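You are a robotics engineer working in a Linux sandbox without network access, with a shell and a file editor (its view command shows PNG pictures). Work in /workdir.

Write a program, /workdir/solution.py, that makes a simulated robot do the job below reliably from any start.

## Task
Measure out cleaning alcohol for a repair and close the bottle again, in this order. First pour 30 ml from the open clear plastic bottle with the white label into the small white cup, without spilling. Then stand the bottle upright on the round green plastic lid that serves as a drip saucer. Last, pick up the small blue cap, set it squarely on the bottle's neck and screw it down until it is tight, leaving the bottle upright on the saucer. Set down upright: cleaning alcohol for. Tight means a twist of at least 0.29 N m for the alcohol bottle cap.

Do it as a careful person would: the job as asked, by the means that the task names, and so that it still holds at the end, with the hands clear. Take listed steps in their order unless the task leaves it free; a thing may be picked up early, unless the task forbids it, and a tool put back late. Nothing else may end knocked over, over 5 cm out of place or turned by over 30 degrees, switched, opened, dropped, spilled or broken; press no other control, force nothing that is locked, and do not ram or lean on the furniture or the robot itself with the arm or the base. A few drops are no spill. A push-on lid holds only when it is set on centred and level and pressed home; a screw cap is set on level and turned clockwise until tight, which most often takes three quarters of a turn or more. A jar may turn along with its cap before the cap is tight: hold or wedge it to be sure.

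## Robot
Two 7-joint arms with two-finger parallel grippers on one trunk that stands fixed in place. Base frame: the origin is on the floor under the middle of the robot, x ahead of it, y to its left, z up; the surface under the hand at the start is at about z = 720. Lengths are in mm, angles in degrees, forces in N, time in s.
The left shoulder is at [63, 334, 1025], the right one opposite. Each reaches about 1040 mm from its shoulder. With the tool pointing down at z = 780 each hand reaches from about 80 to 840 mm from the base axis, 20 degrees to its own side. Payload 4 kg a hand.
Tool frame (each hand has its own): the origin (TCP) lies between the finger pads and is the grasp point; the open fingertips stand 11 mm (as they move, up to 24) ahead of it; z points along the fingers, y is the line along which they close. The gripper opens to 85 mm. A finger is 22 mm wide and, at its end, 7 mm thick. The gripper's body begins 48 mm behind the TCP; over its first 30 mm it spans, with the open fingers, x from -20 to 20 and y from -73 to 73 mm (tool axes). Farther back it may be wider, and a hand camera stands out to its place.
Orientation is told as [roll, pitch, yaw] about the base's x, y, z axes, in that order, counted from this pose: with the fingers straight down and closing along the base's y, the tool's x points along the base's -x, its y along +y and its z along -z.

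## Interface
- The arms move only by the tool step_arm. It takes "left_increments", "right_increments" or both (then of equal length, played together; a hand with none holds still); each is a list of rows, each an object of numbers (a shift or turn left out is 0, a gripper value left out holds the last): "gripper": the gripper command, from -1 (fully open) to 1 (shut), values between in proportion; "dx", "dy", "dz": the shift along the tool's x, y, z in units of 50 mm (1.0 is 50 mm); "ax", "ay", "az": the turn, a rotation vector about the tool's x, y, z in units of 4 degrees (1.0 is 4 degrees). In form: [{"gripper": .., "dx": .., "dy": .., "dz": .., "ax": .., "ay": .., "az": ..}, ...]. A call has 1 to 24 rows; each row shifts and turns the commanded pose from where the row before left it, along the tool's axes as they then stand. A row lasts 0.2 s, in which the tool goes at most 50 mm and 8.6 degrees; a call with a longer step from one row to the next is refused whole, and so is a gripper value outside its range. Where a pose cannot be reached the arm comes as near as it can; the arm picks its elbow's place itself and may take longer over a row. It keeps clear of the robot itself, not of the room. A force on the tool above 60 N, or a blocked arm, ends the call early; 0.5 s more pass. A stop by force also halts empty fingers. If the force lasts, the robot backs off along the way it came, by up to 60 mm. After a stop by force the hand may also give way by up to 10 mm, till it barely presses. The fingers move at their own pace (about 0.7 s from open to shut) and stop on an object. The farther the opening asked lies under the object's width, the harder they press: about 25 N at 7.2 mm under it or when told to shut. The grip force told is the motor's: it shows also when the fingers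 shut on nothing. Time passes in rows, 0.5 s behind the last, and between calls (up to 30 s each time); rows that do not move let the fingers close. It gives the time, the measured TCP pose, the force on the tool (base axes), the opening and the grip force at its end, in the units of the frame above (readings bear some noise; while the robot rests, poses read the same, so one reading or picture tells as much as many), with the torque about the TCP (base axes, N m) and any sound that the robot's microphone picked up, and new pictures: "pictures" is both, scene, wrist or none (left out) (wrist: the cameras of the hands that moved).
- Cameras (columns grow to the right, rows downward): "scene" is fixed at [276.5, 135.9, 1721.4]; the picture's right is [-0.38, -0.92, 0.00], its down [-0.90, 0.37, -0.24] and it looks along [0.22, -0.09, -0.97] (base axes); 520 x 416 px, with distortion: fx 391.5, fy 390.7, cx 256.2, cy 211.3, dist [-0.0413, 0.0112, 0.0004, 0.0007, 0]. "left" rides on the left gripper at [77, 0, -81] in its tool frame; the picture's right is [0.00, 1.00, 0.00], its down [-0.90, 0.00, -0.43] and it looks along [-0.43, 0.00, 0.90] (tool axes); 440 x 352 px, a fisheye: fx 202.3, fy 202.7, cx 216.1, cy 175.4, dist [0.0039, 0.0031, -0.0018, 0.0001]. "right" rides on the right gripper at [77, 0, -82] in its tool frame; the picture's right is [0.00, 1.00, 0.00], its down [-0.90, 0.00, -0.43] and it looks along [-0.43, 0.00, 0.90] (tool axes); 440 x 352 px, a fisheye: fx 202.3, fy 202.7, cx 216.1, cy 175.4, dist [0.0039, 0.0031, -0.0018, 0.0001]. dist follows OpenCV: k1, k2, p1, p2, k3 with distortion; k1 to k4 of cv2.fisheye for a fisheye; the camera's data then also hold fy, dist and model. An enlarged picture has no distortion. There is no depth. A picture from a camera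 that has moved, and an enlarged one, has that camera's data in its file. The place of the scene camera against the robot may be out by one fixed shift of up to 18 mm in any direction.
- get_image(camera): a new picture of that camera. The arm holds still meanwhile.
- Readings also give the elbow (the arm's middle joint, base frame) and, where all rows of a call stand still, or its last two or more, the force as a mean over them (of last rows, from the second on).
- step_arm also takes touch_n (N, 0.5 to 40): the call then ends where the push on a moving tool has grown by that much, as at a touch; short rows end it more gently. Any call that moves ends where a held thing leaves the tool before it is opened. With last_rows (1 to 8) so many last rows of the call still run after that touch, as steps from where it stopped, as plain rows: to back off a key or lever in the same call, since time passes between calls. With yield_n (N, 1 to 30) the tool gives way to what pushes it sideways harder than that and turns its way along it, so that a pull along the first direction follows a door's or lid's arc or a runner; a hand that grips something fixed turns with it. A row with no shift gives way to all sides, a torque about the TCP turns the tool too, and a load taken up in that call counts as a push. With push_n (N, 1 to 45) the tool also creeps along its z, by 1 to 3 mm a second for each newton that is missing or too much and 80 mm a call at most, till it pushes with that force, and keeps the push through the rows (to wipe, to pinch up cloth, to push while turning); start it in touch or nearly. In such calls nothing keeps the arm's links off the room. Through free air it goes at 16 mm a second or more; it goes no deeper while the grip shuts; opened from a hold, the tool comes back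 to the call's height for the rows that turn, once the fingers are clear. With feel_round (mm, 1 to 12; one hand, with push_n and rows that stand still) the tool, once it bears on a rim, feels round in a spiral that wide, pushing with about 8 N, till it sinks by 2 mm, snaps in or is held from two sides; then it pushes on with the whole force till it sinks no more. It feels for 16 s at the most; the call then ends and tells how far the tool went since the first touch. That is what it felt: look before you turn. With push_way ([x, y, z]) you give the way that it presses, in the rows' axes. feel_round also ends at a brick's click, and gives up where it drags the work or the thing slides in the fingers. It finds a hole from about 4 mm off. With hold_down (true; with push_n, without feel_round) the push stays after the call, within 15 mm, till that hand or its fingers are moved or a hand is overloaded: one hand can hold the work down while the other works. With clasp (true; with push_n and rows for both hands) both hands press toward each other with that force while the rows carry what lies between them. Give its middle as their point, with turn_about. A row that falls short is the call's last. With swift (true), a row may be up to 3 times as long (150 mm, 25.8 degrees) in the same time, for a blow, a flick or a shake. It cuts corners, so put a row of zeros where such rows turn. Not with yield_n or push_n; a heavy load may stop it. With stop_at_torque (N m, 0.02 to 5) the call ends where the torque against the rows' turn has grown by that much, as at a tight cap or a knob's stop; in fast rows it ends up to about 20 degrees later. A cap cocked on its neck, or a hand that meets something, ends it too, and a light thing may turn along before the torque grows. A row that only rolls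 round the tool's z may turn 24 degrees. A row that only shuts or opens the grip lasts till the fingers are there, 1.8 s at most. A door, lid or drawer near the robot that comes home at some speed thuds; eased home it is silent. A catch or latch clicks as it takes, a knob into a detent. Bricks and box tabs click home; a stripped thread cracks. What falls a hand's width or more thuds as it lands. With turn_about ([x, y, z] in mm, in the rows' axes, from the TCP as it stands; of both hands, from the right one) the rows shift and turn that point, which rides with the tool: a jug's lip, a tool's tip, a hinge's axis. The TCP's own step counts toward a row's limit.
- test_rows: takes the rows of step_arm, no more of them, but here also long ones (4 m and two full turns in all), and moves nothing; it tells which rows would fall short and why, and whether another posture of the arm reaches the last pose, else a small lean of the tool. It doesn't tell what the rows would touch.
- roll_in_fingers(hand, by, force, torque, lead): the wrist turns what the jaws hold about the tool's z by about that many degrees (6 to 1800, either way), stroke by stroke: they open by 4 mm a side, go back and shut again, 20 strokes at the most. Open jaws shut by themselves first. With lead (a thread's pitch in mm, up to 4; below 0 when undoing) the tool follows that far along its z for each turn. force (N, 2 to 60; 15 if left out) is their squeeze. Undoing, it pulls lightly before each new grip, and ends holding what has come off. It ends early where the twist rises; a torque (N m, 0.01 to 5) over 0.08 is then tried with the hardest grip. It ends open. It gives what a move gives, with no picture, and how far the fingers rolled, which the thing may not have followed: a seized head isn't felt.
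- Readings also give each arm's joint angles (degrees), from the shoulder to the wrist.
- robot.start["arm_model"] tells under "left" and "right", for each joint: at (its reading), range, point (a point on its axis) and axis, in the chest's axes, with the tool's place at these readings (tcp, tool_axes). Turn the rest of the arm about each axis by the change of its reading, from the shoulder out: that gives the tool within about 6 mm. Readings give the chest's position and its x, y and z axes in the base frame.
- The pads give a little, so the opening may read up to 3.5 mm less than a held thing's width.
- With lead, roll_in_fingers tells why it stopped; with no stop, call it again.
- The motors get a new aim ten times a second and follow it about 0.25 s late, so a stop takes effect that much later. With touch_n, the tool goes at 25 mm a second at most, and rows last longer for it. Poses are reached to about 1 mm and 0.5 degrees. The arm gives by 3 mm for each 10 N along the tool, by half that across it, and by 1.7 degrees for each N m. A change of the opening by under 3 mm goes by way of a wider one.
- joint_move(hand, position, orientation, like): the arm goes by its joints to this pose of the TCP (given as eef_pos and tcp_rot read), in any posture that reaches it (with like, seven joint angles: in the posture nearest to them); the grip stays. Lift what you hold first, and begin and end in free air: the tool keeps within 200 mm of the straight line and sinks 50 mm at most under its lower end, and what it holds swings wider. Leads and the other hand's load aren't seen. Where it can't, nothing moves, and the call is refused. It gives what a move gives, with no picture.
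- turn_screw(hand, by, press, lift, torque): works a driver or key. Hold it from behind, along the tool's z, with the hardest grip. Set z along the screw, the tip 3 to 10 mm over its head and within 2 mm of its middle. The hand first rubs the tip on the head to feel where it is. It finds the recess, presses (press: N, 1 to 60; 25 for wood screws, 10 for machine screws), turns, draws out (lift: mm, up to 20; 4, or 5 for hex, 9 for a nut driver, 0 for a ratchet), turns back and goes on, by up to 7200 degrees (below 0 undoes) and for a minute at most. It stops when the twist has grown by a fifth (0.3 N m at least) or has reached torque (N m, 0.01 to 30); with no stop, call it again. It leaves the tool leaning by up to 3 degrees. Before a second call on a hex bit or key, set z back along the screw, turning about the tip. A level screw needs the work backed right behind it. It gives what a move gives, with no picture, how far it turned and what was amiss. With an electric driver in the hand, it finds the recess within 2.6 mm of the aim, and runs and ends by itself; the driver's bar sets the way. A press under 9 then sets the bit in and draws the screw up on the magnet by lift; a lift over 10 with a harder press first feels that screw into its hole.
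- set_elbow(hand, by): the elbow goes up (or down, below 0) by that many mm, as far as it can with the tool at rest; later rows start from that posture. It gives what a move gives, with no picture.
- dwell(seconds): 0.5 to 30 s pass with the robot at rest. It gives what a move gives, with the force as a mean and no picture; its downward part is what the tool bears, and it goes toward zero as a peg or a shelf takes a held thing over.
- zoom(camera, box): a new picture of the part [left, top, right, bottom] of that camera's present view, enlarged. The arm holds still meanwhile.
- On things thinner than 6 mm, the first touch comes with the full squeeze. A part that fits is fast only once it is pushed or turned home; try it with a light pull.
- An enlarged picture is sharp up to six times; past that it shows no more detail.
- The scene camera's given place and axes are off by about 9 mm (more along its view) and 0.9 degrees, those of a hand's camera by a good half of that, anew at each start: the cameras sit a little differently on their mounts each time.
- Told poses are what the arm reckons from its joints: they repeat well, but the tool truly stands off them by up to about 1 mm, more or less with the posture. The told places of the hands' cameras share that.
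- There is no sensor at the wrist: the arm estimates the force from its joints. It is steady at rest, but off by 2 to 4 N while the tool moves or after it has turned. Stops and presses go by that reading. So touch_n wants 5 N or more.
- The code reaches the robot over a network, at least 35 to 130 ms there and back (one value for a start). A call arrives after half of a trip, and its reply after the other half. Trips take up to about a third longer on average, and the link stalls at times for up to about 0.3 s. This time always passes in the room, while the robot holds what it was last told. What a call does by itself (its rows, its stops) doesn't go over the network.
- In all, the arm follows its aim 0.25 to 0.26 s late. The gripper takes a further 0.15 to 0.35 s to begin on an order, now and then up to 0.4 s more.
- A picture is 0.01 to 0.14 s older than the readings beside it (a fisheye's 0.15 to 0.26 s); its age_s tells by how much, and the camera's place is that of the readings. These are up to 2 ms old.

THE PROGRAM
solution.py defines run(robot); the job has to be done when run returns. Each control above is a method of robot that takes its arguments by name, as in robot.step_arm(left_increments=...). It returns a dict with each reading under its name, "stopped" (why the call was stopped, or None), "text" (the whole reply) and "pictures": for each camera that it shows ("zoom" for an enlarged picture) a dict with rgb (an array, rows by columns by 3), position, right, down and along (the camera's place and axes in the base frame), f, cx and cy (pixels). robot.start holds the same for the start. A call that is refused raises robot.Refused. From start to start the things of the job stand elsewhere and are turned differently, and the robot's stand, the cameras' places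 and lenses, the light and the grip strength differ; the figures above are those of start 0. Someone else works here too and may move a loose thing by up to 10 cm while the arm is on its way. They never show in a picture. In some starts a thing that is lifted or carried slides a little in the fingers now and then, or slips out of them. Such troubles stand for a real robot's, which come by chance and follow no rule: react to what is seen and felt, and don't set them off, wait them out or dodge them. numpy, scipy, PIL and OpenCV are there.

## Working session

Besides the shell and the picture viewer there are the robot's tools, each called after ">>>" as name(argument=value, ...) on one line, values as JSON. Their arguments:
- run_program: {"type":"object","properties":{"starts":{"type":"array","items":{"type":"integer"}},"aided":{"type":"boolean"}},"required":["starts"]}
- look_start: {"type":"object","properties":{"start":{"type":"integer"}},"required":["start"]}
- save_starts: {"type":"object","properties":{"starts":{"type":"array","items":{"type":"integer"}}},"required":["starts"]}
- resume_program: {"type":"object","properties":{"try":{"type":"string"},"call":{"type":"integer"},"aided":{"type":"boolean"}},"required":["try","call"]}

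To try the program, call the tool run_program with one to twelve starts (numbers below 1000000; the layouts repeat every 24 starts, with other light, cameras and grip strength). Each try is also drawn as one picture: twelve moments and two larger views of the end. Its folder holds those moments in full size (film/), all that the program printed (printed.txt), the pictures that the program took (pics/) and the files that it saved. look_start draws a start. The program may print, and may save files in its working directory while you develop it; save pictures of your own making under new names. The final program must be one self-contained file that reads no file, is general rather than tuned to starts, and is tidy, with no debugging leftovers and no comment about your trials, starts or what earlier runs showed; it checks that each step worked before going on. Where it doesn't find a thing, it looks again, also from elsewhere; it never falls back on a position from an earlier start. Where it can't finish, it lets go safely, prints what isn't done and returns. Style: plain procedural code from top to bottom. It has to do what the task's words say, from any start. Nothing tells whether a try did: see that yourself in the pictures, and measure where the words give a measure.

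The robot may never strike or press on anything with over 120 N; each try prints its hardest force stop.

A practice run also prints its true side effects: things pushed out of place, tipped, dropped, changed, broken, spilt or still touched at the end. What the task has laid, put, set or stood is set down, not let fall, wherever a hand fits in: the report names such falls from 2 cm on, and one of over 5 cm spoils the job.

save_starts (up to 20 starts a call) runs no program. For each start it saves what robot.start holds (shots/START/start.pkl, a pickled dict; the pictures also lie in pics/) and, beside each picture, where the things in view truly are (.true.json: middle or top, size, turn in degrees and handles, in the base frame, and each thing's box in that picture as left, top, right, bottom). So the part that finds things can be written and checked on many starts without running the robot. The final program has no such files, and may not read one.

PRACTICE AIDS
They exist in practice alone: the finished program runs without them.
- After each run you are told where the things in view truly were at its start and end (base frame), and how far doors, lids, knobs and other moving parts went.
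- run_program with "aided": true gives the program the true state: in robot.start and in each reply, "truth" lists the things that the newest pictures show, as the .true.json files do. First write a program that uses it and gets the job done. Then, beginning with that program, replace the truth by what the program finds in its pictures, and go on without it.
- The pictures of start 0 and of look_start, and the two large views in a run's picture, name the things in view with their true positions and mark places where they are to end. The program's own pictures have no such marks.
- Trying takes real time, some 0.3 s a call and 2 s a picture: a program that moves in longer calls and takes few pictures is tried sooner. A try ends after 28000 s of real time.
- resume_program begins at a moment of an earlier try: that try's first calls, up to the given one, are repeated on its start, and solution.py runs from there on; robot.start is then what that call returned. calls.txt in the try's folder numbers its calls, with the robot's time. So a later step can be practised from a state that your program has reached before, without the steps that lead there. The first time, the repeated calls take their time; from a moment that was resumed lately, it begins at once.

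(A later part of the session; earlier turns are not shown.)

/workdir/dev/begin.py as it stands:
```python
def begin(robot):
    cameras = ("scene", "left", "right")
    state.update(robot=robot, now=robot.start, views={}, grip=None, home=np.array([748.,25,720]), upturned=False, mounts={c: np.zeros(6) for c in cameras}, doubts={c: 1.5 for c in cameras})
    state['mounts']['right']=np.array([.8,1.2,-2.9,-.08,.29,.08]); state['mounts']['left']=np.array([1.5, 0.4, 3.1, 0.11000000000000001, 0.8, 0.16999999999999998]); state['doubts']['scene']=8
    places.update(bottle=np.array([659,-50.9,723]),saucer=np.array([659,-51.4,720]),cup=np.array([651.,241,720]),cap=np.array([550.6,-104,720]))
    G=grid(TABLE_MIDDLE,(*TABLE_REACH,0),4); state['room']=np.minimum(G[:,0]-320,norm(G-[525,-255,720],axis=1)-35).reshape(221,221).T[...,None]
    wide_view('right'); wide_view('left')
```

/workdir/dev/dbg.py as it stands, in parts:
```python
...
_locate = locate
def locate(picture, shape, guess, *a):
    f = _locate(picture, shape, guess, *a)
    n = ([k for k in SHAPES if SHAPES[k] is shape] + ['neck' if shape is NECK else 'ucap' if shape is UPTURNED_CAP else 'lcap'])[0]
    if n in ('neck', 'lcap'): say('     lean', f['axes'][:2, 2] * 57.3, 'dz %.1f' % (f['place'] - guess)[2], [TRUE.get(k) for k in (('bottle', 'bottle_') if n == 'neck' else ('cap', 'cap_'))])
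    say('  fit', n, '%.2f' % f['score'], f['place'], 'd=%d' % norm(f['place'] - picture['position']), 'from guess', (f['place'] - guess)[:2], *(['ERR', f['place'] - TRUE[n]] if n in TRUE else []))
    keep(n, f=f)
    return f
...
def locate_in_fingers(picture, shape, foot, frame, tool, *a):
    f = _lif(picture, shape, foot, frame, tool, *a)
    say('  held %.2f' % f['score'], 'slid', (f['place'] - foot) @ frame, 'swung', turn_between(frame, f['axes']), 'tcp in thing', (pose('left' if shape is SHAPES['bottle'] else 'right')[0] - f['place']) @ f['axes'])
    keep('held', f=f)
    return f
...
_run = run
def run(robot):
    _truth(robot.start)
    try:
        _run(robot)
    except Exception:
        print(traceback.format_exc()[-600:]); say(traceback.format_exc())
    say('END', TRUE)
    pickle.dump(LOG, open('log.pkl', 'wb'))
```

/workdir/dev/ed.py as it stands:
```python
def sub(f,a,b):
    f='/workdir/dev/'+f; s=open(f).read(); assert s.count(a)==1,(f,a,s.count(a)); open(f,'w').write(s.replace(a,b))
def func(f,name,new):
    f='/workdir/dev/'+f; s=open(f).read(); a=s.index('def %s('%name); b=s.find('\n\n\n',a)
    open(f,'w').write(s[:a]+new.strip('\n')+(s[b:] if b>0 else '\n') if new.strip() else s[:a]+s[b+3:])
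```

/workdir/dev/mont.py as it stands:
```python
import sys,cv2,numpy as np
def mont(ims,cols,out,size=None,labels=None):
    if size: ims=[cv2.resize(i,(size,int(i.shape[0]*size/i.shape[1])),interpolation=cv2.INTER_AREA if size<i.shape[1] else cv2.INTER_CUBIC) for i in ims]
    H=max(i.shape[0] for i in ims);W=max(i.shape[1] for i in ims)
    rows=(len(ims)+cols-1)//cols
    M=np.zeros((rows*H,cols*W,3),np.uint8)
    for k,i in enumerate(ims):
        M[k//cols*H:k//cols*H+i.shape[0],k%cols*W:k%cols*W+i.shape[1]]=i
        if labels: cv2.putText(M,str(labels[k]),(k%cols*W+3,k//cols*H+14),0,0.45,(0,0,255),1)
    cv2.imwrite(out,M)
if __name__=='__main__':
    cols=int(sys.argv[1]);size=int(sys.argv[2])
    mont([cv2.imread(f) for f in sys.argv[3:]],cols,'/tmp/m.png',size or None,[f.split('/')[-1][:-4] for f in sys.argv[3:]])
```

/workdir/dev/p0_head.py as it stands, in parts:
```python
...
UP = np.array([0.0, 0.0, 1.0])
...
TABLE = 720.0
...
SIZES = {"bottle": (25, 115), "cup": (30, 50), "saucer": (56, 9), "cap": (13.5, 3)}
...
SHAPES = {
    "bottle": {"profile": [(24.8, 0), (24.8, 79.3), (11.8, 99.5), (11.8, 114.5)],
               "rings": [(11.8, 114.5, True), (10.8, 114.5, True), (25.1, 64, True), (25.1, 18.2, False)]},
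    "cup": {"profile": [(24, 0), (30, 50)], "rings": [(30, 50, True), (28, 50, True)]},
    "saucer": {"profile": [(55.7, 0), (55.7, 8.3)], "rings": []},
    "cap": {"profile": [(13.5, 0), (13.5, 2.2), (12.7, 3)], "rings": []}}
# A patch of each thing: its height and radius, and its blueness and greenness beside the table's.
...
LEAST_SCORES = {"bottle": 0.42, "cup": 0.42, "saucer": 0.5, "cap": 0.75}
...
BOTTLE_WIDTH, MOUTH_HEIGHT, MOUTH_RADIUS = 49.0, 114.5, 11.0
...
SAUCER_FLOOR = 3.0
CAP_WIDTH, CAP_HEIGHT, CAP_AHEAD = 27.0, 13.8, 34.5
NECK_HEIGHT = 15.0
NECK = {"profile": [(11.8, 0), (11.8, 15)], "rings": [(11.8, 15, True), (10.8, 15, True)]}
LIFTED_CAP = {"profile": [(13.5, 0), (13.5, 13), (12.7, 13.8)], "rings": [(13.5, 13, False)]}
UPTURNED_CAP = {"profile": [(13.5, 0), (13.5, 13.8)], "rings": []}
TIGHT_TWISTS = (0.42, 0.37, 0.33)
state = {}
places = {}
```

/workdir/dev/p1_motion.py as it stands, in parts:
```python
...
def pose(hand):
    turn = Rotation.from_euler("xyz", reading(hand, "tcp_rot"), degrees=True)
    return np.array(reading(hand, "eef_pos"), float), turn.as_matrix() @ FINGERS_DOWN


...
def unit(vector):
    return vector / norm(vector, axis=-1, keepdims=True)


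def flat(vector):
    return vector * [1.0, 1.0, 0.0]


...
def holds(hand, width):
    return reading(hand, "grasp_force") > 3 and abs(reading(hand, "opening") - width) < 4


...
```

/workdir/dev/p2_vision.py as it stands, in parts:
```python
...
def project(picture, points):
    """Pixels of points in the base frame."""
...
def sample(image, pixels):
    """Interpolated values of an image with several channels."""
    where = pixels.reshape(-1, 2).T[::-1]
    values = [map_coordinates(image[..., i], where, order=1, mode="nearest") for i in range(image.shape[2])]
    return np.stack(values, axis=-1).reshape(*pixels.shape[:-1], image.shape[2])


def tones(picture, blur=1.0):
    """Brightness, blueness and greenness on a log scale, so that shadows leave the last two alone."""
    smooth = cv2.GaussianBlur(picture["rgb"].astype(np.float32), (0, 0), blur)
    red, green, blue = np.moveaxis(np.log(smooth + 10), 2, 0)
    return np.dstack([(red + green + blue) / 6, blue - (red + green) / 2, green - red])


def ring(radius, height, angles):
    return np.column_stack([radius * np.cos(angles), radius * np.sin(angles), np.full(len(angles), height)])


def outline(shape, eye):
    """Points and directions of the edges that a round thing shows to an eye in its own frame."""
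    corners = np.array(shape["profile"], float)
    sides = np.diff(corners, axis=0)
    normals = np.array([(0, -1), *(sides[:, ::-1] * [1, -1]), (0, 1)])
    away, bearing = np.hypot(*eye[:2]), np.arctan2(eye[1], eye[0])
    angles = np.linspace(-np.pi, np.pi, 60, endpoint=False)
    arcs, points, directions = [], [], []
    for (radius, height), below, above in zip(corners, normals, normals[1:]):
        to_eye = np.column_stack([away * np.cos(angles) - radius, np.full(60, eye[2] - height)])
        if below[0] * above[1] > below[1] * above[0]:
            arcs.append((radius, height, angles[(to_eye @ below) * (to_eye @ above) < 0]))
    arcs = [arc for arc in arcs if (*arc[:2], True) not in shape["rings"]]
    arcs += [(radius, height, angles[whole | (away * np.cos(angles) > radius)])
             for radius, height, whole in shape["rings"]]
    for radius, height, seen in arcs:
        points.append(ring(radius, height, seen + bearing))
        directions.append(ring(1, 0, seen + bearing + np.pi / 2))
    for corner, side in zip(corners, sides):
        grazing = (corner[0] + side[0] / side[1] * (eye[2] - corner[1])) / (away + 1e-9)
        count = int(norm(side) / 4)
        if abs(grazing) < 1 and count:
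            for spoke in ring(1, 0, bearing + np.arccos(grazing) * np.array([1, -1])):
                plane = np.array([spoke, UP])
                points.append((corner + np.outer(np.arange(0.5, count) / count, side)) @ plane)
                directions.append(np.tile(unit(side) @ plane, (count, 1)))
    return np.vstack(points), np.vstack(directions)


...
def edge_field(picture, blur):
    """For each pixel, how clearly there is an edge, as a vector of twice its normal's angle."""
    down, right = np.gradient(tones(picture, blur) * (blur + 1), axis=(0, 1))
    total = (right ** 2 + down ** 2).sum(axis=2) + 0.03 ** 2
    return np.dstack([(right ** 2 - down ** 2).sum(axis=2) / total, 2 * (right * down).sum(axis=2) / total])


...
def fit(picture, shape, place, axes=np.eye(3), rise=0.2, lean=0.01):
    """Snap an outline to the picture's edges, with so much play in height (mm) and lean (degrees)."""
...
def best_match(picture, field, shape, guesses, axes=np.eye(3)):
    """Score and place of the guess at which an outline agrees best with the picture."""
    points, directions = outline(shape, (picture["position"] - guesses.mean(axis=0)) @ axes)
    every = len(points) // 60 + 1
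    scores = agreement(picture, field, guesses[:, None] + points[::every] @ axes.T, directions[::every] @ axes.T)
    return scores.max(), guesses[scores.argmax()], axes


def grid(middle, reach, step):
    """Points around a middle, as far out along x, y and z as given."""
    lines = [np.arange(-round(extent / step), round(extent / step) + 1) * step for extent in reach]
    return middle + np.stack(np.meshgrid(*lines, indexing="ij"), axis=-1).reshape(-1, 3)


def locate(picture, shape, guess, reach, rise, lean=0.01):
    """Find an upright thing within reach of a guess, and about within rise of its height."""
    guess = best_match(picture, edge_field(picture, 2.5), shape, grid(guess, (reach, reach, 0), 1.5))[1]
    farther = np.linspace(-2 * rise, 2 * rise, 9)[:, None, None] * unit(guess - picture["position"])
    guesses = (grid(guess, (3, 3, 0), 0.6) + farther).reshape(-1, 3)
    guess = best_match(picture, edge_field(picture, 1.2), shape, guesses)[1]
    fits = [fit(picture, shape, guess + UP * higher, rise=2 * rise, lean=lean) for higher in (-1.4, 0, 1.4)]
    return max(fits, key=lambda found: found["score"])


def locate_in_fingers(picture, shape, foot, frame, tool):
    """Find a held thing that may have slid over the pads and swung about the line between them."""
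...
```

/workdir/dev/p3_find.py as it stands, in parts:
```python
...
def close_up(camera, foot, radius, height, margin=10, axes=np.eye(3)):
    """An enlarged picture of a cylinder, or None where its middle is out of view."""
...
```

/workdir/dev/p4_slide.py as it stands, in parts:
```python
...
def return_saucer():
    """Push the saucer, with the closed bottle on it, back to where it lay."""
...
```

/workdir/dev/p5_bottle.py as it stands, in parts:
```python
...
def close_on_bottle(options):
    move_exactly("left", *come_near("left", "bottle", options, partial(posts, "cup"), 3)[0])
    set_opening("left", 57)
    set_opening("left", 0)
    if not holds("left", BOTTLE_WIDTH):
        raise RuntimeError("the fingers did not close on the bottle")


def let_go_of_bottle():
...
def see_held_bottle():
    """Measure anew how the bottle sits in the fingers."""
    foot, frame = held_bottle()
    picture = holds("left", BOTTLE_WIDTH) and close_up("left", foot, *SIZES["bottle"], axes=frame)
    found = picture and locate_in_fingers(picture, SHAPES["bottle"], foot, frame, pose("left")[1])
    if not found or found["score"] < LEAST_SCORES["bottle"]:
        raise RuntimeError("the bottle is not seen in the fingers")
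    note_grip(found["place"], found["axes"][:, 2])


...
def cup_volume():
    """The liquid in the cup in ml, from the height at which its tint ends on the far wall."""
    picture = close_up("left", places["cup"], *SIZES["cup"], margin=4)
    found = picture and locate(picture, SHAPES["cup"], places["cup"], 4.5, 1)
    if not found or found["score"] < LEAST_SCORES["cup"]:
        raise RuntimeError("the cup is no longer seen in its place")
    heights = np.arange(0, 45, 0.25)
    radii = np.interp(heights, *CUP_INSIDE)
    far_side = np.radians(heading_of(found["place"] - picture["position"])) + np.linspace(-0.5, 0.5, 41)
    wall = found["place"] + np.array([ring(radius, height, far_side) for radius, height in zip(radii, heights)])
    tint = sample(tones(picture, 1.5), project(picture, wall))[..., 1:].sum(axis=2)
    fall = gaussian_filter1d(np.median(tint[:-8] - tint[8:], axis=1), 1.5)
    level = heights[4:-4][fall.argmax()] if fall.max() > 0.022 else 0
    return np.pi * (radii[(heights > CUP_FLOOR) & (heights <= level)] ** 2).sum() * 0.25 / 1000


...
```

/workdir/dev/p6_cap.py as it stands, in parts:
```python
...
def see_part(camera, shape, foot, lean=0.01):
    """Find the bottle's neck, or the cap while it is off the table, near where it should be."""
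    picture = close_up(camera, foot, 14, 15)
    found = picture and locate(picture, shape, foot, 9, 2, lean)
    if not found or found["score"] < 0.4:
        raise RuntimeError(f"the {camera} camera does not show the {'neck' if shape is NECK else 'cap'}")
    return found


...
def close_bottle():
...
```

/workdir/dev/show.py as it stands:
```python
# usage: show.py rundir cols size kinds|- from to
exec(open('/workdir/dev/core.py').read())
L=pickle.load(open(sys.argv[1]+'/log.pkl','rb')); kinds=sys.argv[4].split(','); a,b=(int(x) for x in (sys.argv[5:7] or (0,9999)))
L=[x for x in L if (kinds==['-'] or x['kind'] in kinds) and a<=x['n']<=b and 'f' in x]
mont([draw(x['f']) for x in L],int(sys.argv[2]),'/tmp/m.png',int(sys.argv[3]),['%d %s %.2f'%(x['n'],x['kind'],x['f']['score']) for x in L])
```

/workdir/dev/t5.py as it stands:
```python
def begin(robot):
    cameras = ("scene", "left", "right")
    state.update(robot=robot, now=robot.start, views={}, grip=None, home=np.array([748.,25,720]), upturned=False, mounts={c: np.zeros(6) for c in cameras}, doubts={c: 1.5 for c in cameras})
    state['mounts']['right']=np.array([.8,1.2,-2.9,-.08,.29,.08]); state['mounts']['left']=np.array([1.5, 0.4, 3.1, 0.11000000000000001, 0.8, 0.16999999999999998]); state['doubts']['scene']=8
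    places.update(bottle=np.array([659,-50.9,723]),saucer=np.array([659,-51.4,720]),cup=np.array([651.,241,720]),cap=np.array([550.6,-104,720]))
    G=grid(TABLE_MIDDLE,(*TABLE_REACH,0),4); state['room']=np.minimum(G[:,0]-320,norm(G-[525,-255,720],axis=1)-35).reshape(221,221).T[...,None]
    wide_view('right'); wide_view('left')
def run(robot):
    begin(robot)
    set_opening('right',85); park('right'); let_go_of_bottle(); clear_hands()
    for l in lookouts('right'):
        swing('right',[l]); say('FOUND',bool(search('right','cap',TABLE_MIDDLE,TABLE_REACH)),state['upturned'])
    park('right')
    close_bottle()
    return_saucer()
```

View /tmp/m.png

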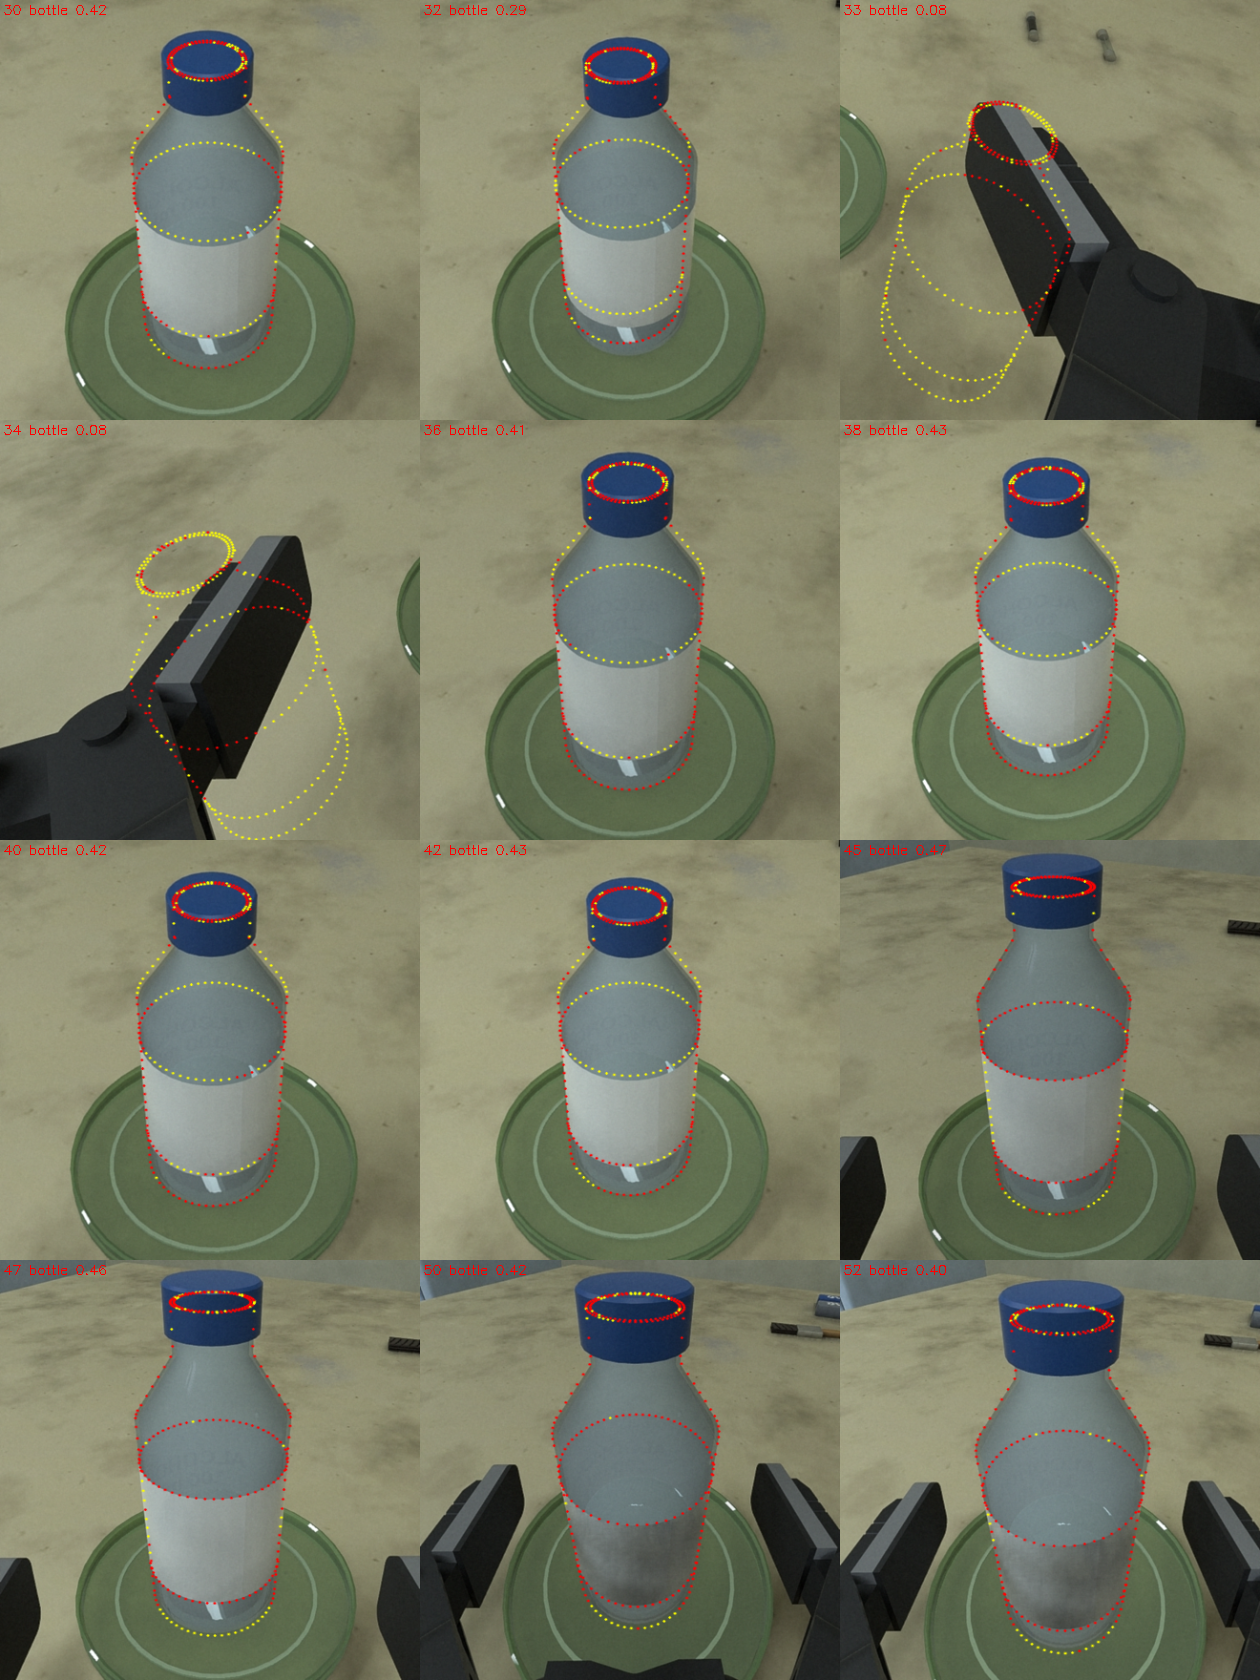

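```bash
cd /workdir; python3 - <<'E'
exec(open('dev/ed.py').read())
sub('p0_head.py','''    "cap": {"profile": [(13.5, 0), (13.5, 2.2), (12.7, 3)], "rings": []}}''','''    "cap": {"profile": [(13.7, 0), (13.7, 2.2), (12.9, 3)], "rings": []}}''')
sub('p0_head.py','''LIFTED_CAP = {"profile": [(13.5, 0), (13.5, 13), (12.7, 13.8)], "rings": [(13.5, 13, False)]}
UPTURNED_CAP = {"profile": [(13.5, 0), (13.5, 13.8)], "rings": []}
''','''LIFTED_CAP = {"profile": [(13.7, 0), (13.7, 13), (12.9, 13.8)], "rings": [(13.7, 13, False)]}
UPTURNED_CAP = {"profile": [(13.7, 0), (13.7, 13.8)], "rings": []}
CAPPED_BOTTLE = {"profile": [(24.8, 0), (24.8, 79.3), (11.8, 99.5), (13.7, 105), (13.7, 118.5)],
                 "rings": [(25.1, 64, True), (25.1, 18.2, False)]}
''')
func('p3_find.py','examine','''
def wears_cap(bottle):
    """Whether a bottle that was found is much bluer at its mouth than at its shoulder."""
    spots = bottle["place"] + np.array([ring(9, height, np.arange(0, 6.3, 0.3)) for height in (113, 80)])
    mouth, shoulder = sample(tones(bottle["picture"]), project(bottle["picture"], spots))[..., 1]
    return np.percentile(mouth, 25) - np.median(shoulder) > 0.27


def examine(camera, name, guess, reach):
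    """Enlarge a guessed place; if the thing's outline fits there, note where and how it stands."""
    picture = close_up(camera, guess, SIZES[name][0] + reach / 2, SIZES[name][1])
    if not picture:
        return None
    fitted = partial(locate, picture, guess=guess, reach=reach, rise=state["doubts"][camera])
    found, form = fitted(SHAPES[name]), {}
    if name == "bottle":
        form = {"capped": wears_cap(found)}
        found = fitted(CAPPED_BOTTLE) if form["capped"] else found
    if name == "cap":
        upturned = fitted(UPTURNED_CAP)
        lead = upturned["score"] - found["score"]
        form = {"upturned": lead > 0} if abs(lead) > 0.04 else {}
        found = upturned if lead > 0.04 else found
    if found["score"] < LEAST_SCORES[name]:
        return None
    raised = name != "saucer" and "saucer" in places and norm(flat(found["place"] - places["saucer"])) < 45
    places[name] = flat(found["place"]) + UP * (TABLE + SAUCER_FLOOR * raised)
    state.update(form)
    return found
''')
sub('dbg.py','''def locate(picture, shape, guess, *a):
    f = _locate(picture, shape, guess, *a)
    n = ([k for k in SHAPES if SHAPES[k] is shape] + ['neck' if shape is NECK else''','''def locate(picture, shape, guess, *a, **k):
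    f = _locate(picture, shape, guess, *a, **k)
    n = ([k for k in SHAPES if SHAPES[k] is shape] + ['neck' if shape is NECK else 'cbottle' if shape is CAPPED_BOTTLE else''')
sub('p5_bottle.py','''    found = picture and locate_in_fingers(picture, SHAPES["bottle"], foot, frame, pose("left")[1])''','''    shape = CAPPED_BOTTLE if state["capped"] else SHAPES["bottle"]
    found = picture and locate_in_fingers(picture, shape, foot, frame, pose("left")[1])''')
sub('dbg.py',"(pose('left' if shape is SHAPES['bottle'] else 'right')[0]","(pose('left')[0]")
sub('p5_bottle.py','''    if not holds("left", BOTTLE_WIDTH):
        raise RuntimeError("the fingers did not close on the bottle")''','''    if not holds("left", BOTTLE_WIDTH):
        let_go_of_bottle()
        raise RuntimeError("the fingers did not close on the bottle")''')
s=open('dev/begin.py').read().replace('upturned=False,','upturned=False, capped=False, tight=False, trail=[],')
open('dev/begin.py','w').write(s)
open('dev/t5.py','w').write(s+'''
def run(robot):
    begin(robot)
    close_bottle()
    return_saucer()

''')
E
dev/build.sh dbg dev/t5.py
```

```text
1419 solution.py
```

>>> resume_program(try="018_start0", call=264, aided=true)

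```text
start 0: the program ran to its end; ended at 312 s after 53 calls; force stops 0; side effects: dish was pushed out of place; alcohol is still touched; alcohol/cap is still touched; picture: runs/023_start0/film.png
truly, at the start (base frame, mm): cleaning alcohol bottle middle [400.0, 193.0, 777.0], turned 6.0 degrees; parts washing cup middle [651.0, 241.0, 745.0], turned -153.0 degrees; green plastic lid middle [748.0, 26.0, 724.0], turned 176.0 degrees; alcohol bottle cap middle [550.0, -105.0, 721.0], turned 90.0 degrees; blackened fuse middle [550.0, -255.0, 723.0], turned 100.0 degrees; glass fuse middle [500.0, -255.0, 723.0], turned 100.0 degrees; dusting brush middle [548.0, -415.0, 724.0], turned 10.0 degrees
truly, at the end (base frame, mm): cleaning alcohol bottle middle [659.0, -50.0, 780.0], turned 50.0 degrees; parts washing cup middle [651.0, 241.0, 745.0], turned -153.0 degrees; green plastic lid middle [658.0, -51.0, 724.0], turned 173.0 degrees; alcohol bottle cap middle [657.0, -52.0, 883.0], turned 58.0 degrees; blackened fuse middle [550.0, -255.0, 723.0], turned 100.0 degrees; glass fuse middle [500.0, -255.0, 723.0], turned 100.0 degrees; dusting brush middle [548.0, -415.0, 724.0], turned 10.0 degrees; spares drawer middle [456.0, 220.0, 556.0], slid to 0.0 (shut 0.0, open 280.0); tool drawer middle [456.0, -340.0, 556.0], slid to 0.0 (shut 0.0, open 280.0)
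truly, parts that move: spares drawer slides from 0 (shut) to 280 (open) mm: 0 at the start, 0 to 0 on the way, 0 at the end; tool drawer slides from 0 (shut) to 280 (open) mm: 0 at the start, 0 to 0 on the way, 0 at the end
"solution.py", line 1347, in run
    close_bottle()
    ~~~~~~~~~~~~^^
  File "solution.py", line 1405, in g
    r = f(*a, **k)
  File "solution.py", line 1299, in close_bottle
    seat_cap()
    ~~~~~~~~^^
  File "solution.py", line 1405, in g
    r = f(*a, **k)
  File "solution.py", line 1246, in seat_cap
    neck = see_part("left", NECK, guess)["place"]
           ~~~~~~~~^^^^^^^^^^^^^^^^^^^^^
  File "solution.py", line 1231, in see_part
    raise RuntimeError(f"the {camera} camera does not show the {'neck' if shape is NECK else 'cap'}")
RuntimeError: the left camera does not show the neck
```

```bash
cd /workdir; cut -c1-200 runs/023_start0/log.txt | grep -v "^ " | head -60; python3 dev/show.py runs/023_start0 3 420 cap,neck,lcap
```

```text
[2 262s] >> close_bottle
[2 262s] >> ready_cap
[2 262s] >> come_near left bottle 3
[8 270s]   fit bottle 0.68 [659.8 -51.  722.4] d=291 from guess [ 0.8 -0.1] ERR [ 1.8 -1.  -0.6]
[10 272s]   fit bottle 0.68 [659.5 -51.1 723.5] d=290 from guess [-0.3 -0.1] ERR [ 1.5 -1.1  0.5]
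[13 274s]   fit bottle 0.65 [659.7 -50.9 724.1] d=196 from guess [0.2 0.2] ERR [ 1.7 -0.9  1.1]
[15 275s]   fit bottle 0.66 [659.3 -50.9 723.6] d=197 from guess [-0.5  0. ] ERR [ 1.3 -0.9  0.6]
[18 276s]   fit bottle 0.63 [659.1 -50.5 722.2] d=156 from guess [-0.1  0.4] ERR [ 1.1 -0.5 -0.8]
[20 278s]   fit bottle 0.62 [659.1 -50.9 723.5] d=156 from guess [-0.  -0.5] ERR [ 1.1 -0.9  0.5]
[28 284s] >> pick_up_cap
[28 284s] >> come_near right cap 2
[32 288s]   fit cap 0.98 [ 550.1 -103.7  721.3] d=210 from guess [-0.5  0.3] ERR [0.1 1.3 1.3]
[32 288s]   fit ucap 0.52 [ 549.1 -105.2  715.9] d=216 from guess [-1.5 -1.2]
[34 289s]   fit cap 0.98 [ 549.8 -105.   720.9] d=211 from guess [-0.3 -1.3] ERR [-0.2  0.   0.9]
[34 289s]   fit ucap 0.53 [ 549.2 -105.9  717.5] d=215 from guess [-0.9 -2.2]
[36 291s]   fit cap 0.98 [ 549.7 -105.   720.7] d=211 from guess [-0.1 -0. ] ERR [-0.3 -0.   0.7]
[36 291s]   fit ucap 0.53 [ 548.9 -106.2  716.1] d=216 from guess [-0.9 -1.3]
[39 293s]   fit cap 0.98 [ 550.2 -105.   720.8] d=141 from guess [ 0.4 -0. ] ERR [ 0.2 -0.   0.8]
[39 293s]   fit ucap 0.46 [ 549.5 -106.   718.4] d=144 from guess [-0.3 -1. ]
[41 294s]   fit cap 0.98 [ 550.  -104.6  720.8] d=141 from guess [-0.2  0.4] ERR [-0.   0.4  0.8]
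[41 294s]   fit ucap 0.46 [ 550.  -104.6  720.9] d=141 from guess [-0.1  0.4]
[46 301s] stopped: step_arm stopped in row 15 (right hand): the force on the tool changed by as much as was asked; the commanded pose now 
[46 301s] touch [ 0.  -0.2  0.3]
[47 305s] pinched [0.  0.7 0.8] 27.6 13.9
[51 310s] >> seat_cap
[53 311s]      lean [0. 0.] dz 1.4 [array([659., -50., 723.]), (50.0, 0)]
[53 311s]   fit neck 0.40 [657.  -47.3 823.9] d=80 from guess [-2.1  3.6]
[53 311s] Traceback (most recent call last):
RuntimeError: the left camera does not show the neck

[53 311s] END {'bottle': array([659., -50., 723.]), 'bottle_': (50.0, 0), 'cup': array([651., 241., 720.]), 'cup_': (-153.0, 0), 'saucer': array([658., -51., 720.]), 'saucer_': (173.0, 0), 'cap': arra
```

View /tmp/m.png

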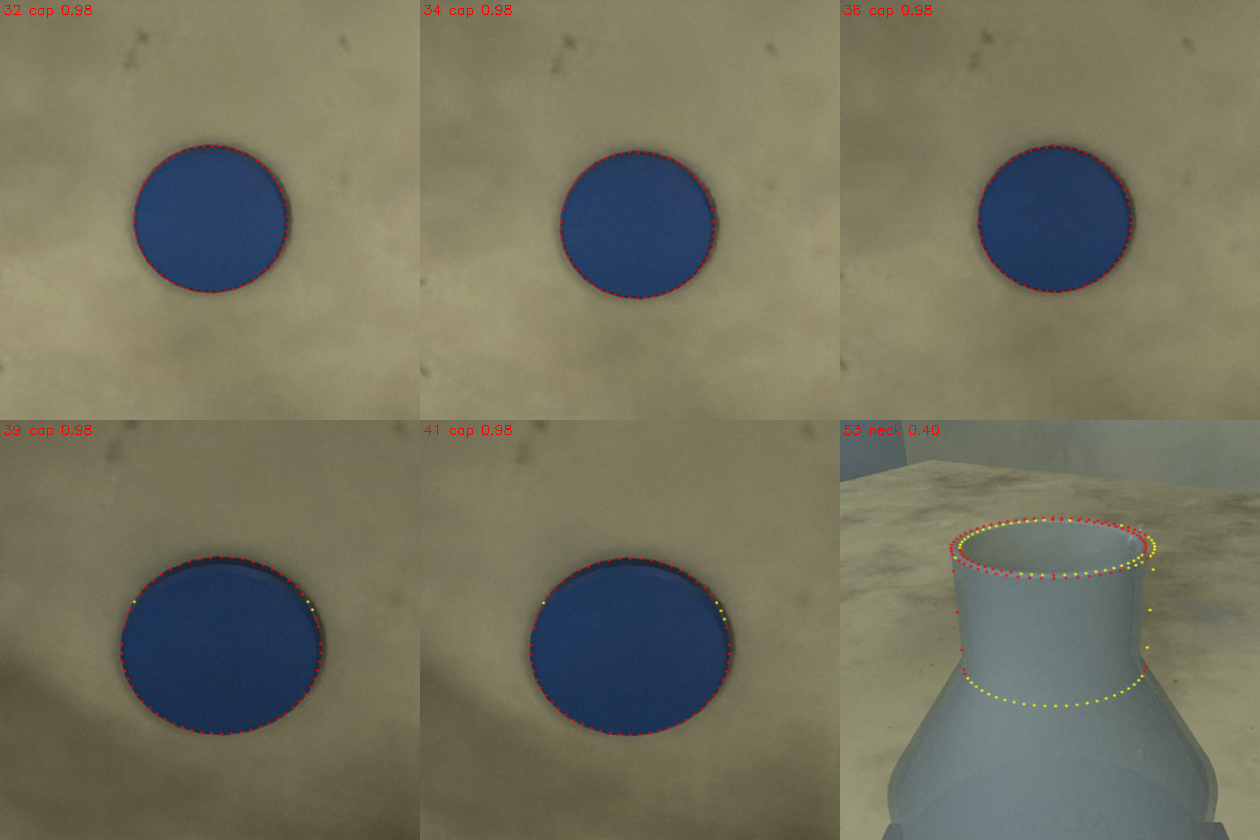

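```bash
cd /workdir; cat dev/core.py; cat dev/shapefit.py | head -60; python3 - <<'E'
exec(open('/workdir/dev/core.py').read())
L=pickle.load(open('runs/023_start0/log.pkl','rb'))
x=[x for x in L if x['kind']=='neck'][0]; p=x['f']['picture']
b=[x for x in L if x['kind']=='bottle'][-1]['f']['place']
print(p['rgb'].shape,p['f'],b)
im=cv2.resize(p['rgb'],None,fx=2.5,fy=2.5,interpolation=cv2.INTER_CUBIC)
im=np.clip((im.astype(float)-80)*3,0,255).astype(np.uint8)
pts,_=outline(SHAPES['bottle'],p['position']-b)
for u in project(p,pts+b): cv2.circle(im,tuple(((u+.5)*2.5).astype(int)),2,(255,0,0),-1)
cv2.imwrite('/tmp/m.png',im[...,::-1])
E
```

```text
import glob,pickle,sys,time
for _f in sorted(glob.glob('/workdir/dev/p[0-9]_*.py')): exec(compile(open(_f).read(),_f,'exec'))
sys.path.insert(0,'/workdir/dev')
from mont import mont
np.set_printoptions(precision=2,suppress=True,linewidth=200)
def draw(f,scale=1):
    im=cv2.resize(f['picture']['rgb'][:,:,::-1],None,fx=scale,fy=scale,interpolation=cv2.INTER_CUBIC)
    for (u,v),w in zip(project(f['picture'],f['place']+f['edges'][0]),f['edges'][3]):
        cv2.circle(im,(int(((u+.5)*scale-.5)*16),int(((v+.5)*scale-.5)*16)),12,(0,0,255) if w>.2 else (0,255,255),-1,cv2.LINE_AA,4)
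    return im
NAMES={'bottle':'bottle','cup':'cup','lid':'saucer','cap':'cap'}
import json
def true_places(things):
    return {NAMES[t['name'].split()[-1]]:np.array(t['centre'][:2]+[t['foot_top_z'][0]],float) for t in things if t['name'].split()[-1] in NAMES}
def shot(s):
    d=pickle.load(open(f'/workdir/shots/{s}/start.pkl','rb')); T={}
    for c in ('left','right','scene'): T.update(true_places(json.load(open(f'/workdir/shots/{s}/pics/000_{c}.true.json'))['things']))
    return d,T
def load_pic(f):
    j=json.load(open(f[:-4]+'.json')); j=j.get('camera',j) if isinstance(j.get('camera'),dict) else j
    p={k:(np.array(v) if isinstance(v,list) and k!='dist' else v) for k,v in j.items()}
    p['rgb']=cv2.imread(f)[:,:,::-1].copy(); return p
exec(open('/workdir/dev/core.py').read())
P=dict(cr=13.6,ch=2.2,cr2=12.8,ch2=3,ub=24,ut=29,uh=50,ui=27.5,sb=55,st=55,sh=9,br=24.7,bs=80,nr=11.7,nh=101,bh=115,ni=10.6,lr=25,lt=64,lb=17)
def shapes(p):
    return {'cap':dict(profile=[(p['cr'],0),(p['cr'],p['ch']),(p['cr2'],p['ch2'])],rings=[]),
    'cup':dict(profile=[(p['ub'],0),(p['ut'],p['uh'])],rings=[(p['ut'],p['uh'],True),(p['ui'],p['uh'],True)]),
    'saucer':dict(profile=[(p['sb'],0),(p['st'],p['sh'])],rings=[]),
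    'bottle':dict(profile=[(p['br'],0),(p['br'],p['bs']),(p['nr'],p['nh']),(p['nr'],p['bh'])],rings=[(p['nr'],p['bh'],True),(p['ni'],p['bh'],True),(p['lr'],p['lt'],True),(p['lr'],p['lb'],False)])}
def corr(pic,c):
    A=np.column_stack([pic[k] for k in('right','down','along')]); B=A@rotation(c[3:])
    return dict(pic,position=pic['position']+A@c[:3],right=B[:,0],down=B[:,1],along=B[:,2])
obs=[]
for s in (0,5,6,23):
    for i,d in enumerate(pickle.load(open(f'runs/013_start{s}/data.pkl','rb'))):
        if d['kind']!='wide' and d['cam']!='scene' and (s,i) not in((5,6),(5,15),(5,24)): d['key']=(s,d['cam']); d['id']=(s,i); obs.append(d)
keys=sorted({d['key'] for d in obs}); C={k:np.zeros(6) for k in keys}
names=list(P); P0=dict(P)
for it in range(5):
    S=shapes(P); rowsJ=[];rowsr=[]
    N=len(names)+6*len(keys)+3*len(obs)
    for j,d in enumerate(obs):
        n=d['kind']; T=d['truth'][n]; pic=corr(d['pic'],C[d['key']])
        f=d['f']=locate(pic,S[n],T,12 if it==0 else 3,rise=5 if it==0 else 1)
        if f['score']<.3: continue
        pts,edges,nor,w=f['edges']; eye=pic['position']-f['place']
        pts,dirs=outline(S[n],eye); px,nor=across_edges(pic,pts+f['place'],dirs); edges,w=nearest_edges(tones(pic),px,nor,4 if it<2 else 2.5); w*=inside(pic,px)
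        g=((px-edges)*nor).sum(1); w=w/np.hypot(1,g/.7)
        def res(pts,c,dp): return ((project(corr(d['pic'],c),pts+T+dp)-edges)*nor).sum(1)*w
        r0=res(pts,C[d['key']],0); J=np.zeros((len(r0),N))
        for a,k in enumerate(names):
            p2=outline(shapes(dict(P,**{k:P[k]+1e-5}))[n],eye)[0]
            if len(p2)==len(pts): J[:,a]=(res(p2,C[d['key']],0)-r0)/1e-5
        o=len(names)+6*keys.index(d['key'])
        for a in range(6): J[:,o+a]=(res(pts,C[d['key']]+np.eye(6)[a]*1e-4,0)-r0)/1e-4
        o=len(names)+6*len(keys)+3*j
        for a in range(3): J[:,o+a]=(res(pts,C[d['key']],np.eye(3)[a]*1e-4)-r0)/1e-4
        rowsJ.append(J);rowsr.append(r0)
    sig=np.r_[[2]*len(names),[4,4,4,.5,.5,.5]*len(keys),[.5]*3*len(obs)]
    cur=np.r_[[P[k]-P0[k] for k in names],np.concatenate([C[k] for k in keys]),np.zeros(3*len(obs))]
    x=np.linalg.lstsq(np.vstack(rowsJ+[np.diag(1/sig)]),-np.concatenate(rowsr+[cur/sig]),rcond=None)[0]
    for a,k in enumerate(names): P[k]+=x[a]
    for a,k in enumerate(keys): C[k]=C[k]+x[len(names)+6*a:][:6]
    print({k:round(float(v),2) for k,v in P.items()})
for k in keys: print(k,C[k])
print('pose noise',x[len(names)+6*len(keys):].reshape(-1,3).std(0))
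for n in S: print(n,' '.join(f"{d['f']['score']:.2f}/{norm(d['f']['place']-d['truth'][n]):.1f}" for d in obs if d['kind']==n))
pickle.dump(C,open('/tmp/C.pkl','wb'))
mont([draw(d['f']) for d in obs if d['id'] in[(23,11),(23,13),(23,15),(23,17),(23,22),(23,28),(5,26),(5,11)]],4,'/tmp/m.png')
(440, 440, 3) 645.5 [659.07 -50.91 723.46]
```

View /tmp/m.png

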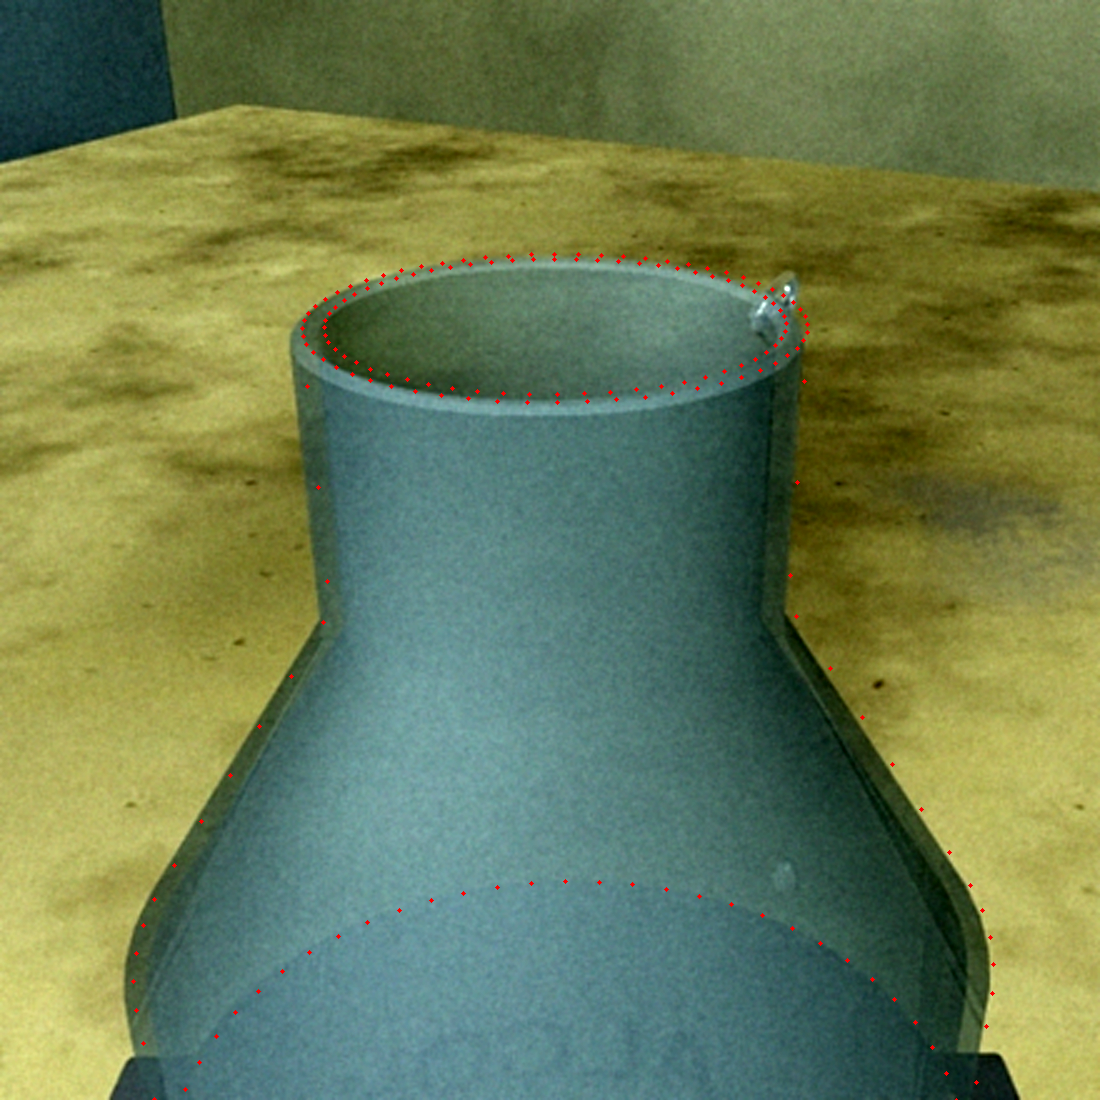

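```bash
cd /workdir; python3 - <<'E'
exec(open('dev/ed.py').read())
sub('p2_vision.py','''    arcs = [arc for arc in arcs if (*arc[:2], True) not in shape["rings"]]''','''    arcs = [arc for arc in arcs[shape is NECK:] if (*arc[:2], True) not in shape["rings"]]''')
sub('p2_vision.py','count = int(norm(side) / 4)','count = int(norm(side) / min(corners[-1, 1] / 15, 4))')
func('p2_vision.py','locate','''
def locate(picture, shape, guess, reach, rise, lean=0.01):
    """Find an upright thing within reach of a guess, and about within rise of its height."""
    blur = max(2.5, 0.7 * picture["f"] / norm(guess - picture["position"]))
    guess = best_match(picture, edge_field(picture, blur), shape, grid(guess, (reach, reach, 0), 1.5))[1]
    farther = np.linspace(-2 * rise, 2 * rise, 9)[:, None, None] * unit(guess - picture["position"])
    guesses = (grid(guess, (3, 3, 0), 0.6) + farther).reshape(-1, 3)
    guess = best_match(picture, edge_field(picture, blur / 2), shape, guesses)[1]
    fits = [fit(picture, shape, guess + UP * higher, rise=2 * rise, lean=lean) for higher in (-1.4, 0, 1.4)]
    return max(fits, key=lambda found: found["score"])
''')
sub('p0_head.py','''NECK_HEIGHT = 15.0
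NECK = {"profile": [(11.8, 0), (11.8, 15)], "rings": [(11.8, 15, True), (10.8, 15, True)]}''','''NECK_HEIGHT = 25.0
NECK = {"profile": [(18.3, 0), (11.8, 10), (11.8, 25)], "rings": [(11.8, 25, True), (10.6, 25, True)]}''')
sub('p2_vision.py','count = int(norm(side) / min(corners[-1, 1] / 15, 4))','count = int(norm(side) / np.clip(corners[-1, 1] / 15, 1.5, 4))')
exec(open('/workdir/dev/core.py').read())
L=pickle.load(open('runs/023_start0/log.pkl','rb'))
x=[x for x in L if x['kind']=='neck'][0]; p=x['f']['picture']
b=[x for x in L if x['kind']=='bottle'][-1]['f']['place']
rs=np.random.RandomState(0)
for i in range(10):
    f=locate(p,NECK,b+UP*89.5+rs.randn(3)*[2,2,1.5],9,2); print(f['place']-b,f['score'])
E
```

```text
[-0.34  1.41 89.64] 0.5315036284997869
[-0.34  1.42 89.64] 0.5315406753039784
[-0.33  1.4  89.64] 0.5320898189255608
[-0.34  1.41 89.64] 0.5315075464567091
[-0.34  1.41 89.64] 0.5314963050852396
[-0.33  1.4  89.64] 0.5320962800807422
[ 3.71 -5.89 87.65] 0.37168779615297226
[-0.34  1.41 89.64] 0.5317543223766217
[-0.35  1.4  90.06] 0.46724687264848686
[-0.34  1.42 89.64] 0.5314724605171384
```

```bash
cd /workdir; python3 - <<'E'
exec(open('dev/ed.py').read())
sub('p2_vision.py','grid(guess, (reach, reach, 0), 1.5))[1]','grid(guess, reach, 1.5))[1]')
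sub('p2_vision.py','"""Find an upright thing within reach of a guess, and about within rise of its height."""','"""Find an upright thing within reach (x, y, z) of a guess, with a further play of rise in height."""')
sub('p3_find.py','reach=reach, rise','reach=(reach, reach, 0), rise')
sub('p6_cap.py','locate(picture, shape, foot, 9, 2, lean)','locate(picture, shape, foot, (9, 9, 4.5), 2, lean)')
sub('p6_cap.py','close_up(camera, foot, 14, 15)','close_up(camera, foot, 14, shape["profile"][-1][1], margin=14)')
sub('p6_cap.py','found["score"] < 0.4:','found["score"] < 0.35:')
sub('p5_bottle.py','places["cup"], 4.5, 1)','places["cup"], (4.5, 4.5, 0), 1)')
exec(open('/workdir/dev/core.py').read())
L=pickle.load(open('runs/023_start0/log.pkl','rb'))
x=[x for x in L if x['kind']=='neck'][0]; p=x['f']['picture']
b=[x for x in L if x['kind']=='bottle'][-1]['f']['place']
rs=np.random.RandomState(0)
for i in range(20):
    f=locate(p,NECK,b+UP*89.5+rs.randn(3)*[2,2,1.5],(9,9,4.5),2); print(f['place']-b,round(f['score'],2),end='; ')
E
dev/build.sh dbg dev/t5.py
```

```text
[-0.34  1.41 89.64] 0.53; [-0.34  1.42 89.64] 0.53; [-0.33  1.4  89.64] 0.53; [-0.34  1.41 89.64] 0.53; [-0.34  1.41 89.64] 0.53; [-0.33  1.4  89.64] 0.53; [-0.34  1.41 89.64] 0.53; [-0.34  1.42 89.65] 0.53; [-0.35  1.4  90.06] 0.47; [-0.33  1.4  89.64] 0.53; [-0.33  1.41 89.64] 0.53; [-0.33  1.41 89.64] 0.53; [-0.33  1.41 89.64] 0.53; [-0.34  1.41 89.64] 0.53; [-0.34  1.41 89.64] 0.53; [-0.33  1.4  89.64] 0.53; [-0.33  1.4  89.64] 0.53; [-0.34  1.41 89.64] 0.53; [-0.34  1.41 89.64] 0.53; [-0.34  1.42 89.65] 0.53; 1420 solution.py
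```

>>> resume_program(try="018_start0", call=264, aided=true)

```text
start 0: the program ran to its end; ended at 353 s after 79 calls; force stops 0; side effects: dish was pushed out of place; alcohol is still touched; picture: runs/024_start0/film.png
truly, at the start (base frame, mm): cleaning alcohol bottle middle [400.0, 193.0, 777.0], turned 6.0 degrees; parts washing cup middle [651.0, 241.0, 745.0], turned -153.0 degrees; green plastic lid middle [748.0, 26.0, 724.0], turned 176.0 degrees; alcohol bottle cap middle [550.0, -105.0, 721.0], turned 90.0 degrees; blackened fuse middle [550.0, -255.0, 723.0], turned 100.0 degrees; glass fuse middle [500.0, -255.0, 723.0], turned 100.0 degrees; dusting brush middle [548.0, -415.0, 724.0], turned 10.0 degrees
truly, at the end (base frame, mm): cleaning alcohol bottle middle [658.0, -50.0, 780.0], turned 50.0 degrees; parts washing cup middle [651.0, 241.0, 745.0], turned -153.0 degrees; green plastic lid middle [658.0, -51.0, 724.0], turned 173.0 degrees; alcohol bottle cap middle [659.0, -50.0, 840.0], turned 155.0 degrees; blackened fuse middle [550.0, -255.0, 723.0], turned 100.0 degrees; glass fuse middle [500.0, -255.0, 723.0], turned 100.0 degrees; dusting brush middle [548.0, -415.0, 724.0], turned 10.0 degrees; spares drawer middle [456.0, 220.0, 556.0], slid to 0.0 (shut 0.0, open 280.0); tool drawer middle [456.0, -340.0, 556.0], slid to 0.0 (shut 0.0, open 280.0)
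truly, parts that move: spares drawer slides from 0 (shut) to 280 (open) mm: 0 at the start, 0 to 0 on the way, 0 at the end; tool drawer slides from 0 (shut) to 280 (open) mm: 0 at the start, 0 to 0 on the way, 0 at the end
~~~~~~~~~~^^
  File "solution.py", line 1406, in g
    r = f(*a, **k)
  File "solution.py", line 1304, in close_bottle
    park("right")
    ~~~~^^^^^^^^^
  File "solution.py", line 332, in park
    swing(hand, [rest_pose(hand)])
    ~~~~~^^^^^^^^^^^^^^^^^^^^^^^^^
  File "solution.py", line 310, in swing
    rise(hand)
    ~~~~^^^^^^
  File "solution.py", line 305, in rise
    move(hand, aloft(*pose(hand)))
    ~~~~^^^^^^^^^^^^^^^^^^^^^^^^^^
  File "solution.py", line 162, in move
    raise RuntimeError(f"the {hand} arm cannot follow its way")
RuntimeError: the right arm cannot follow its way
```

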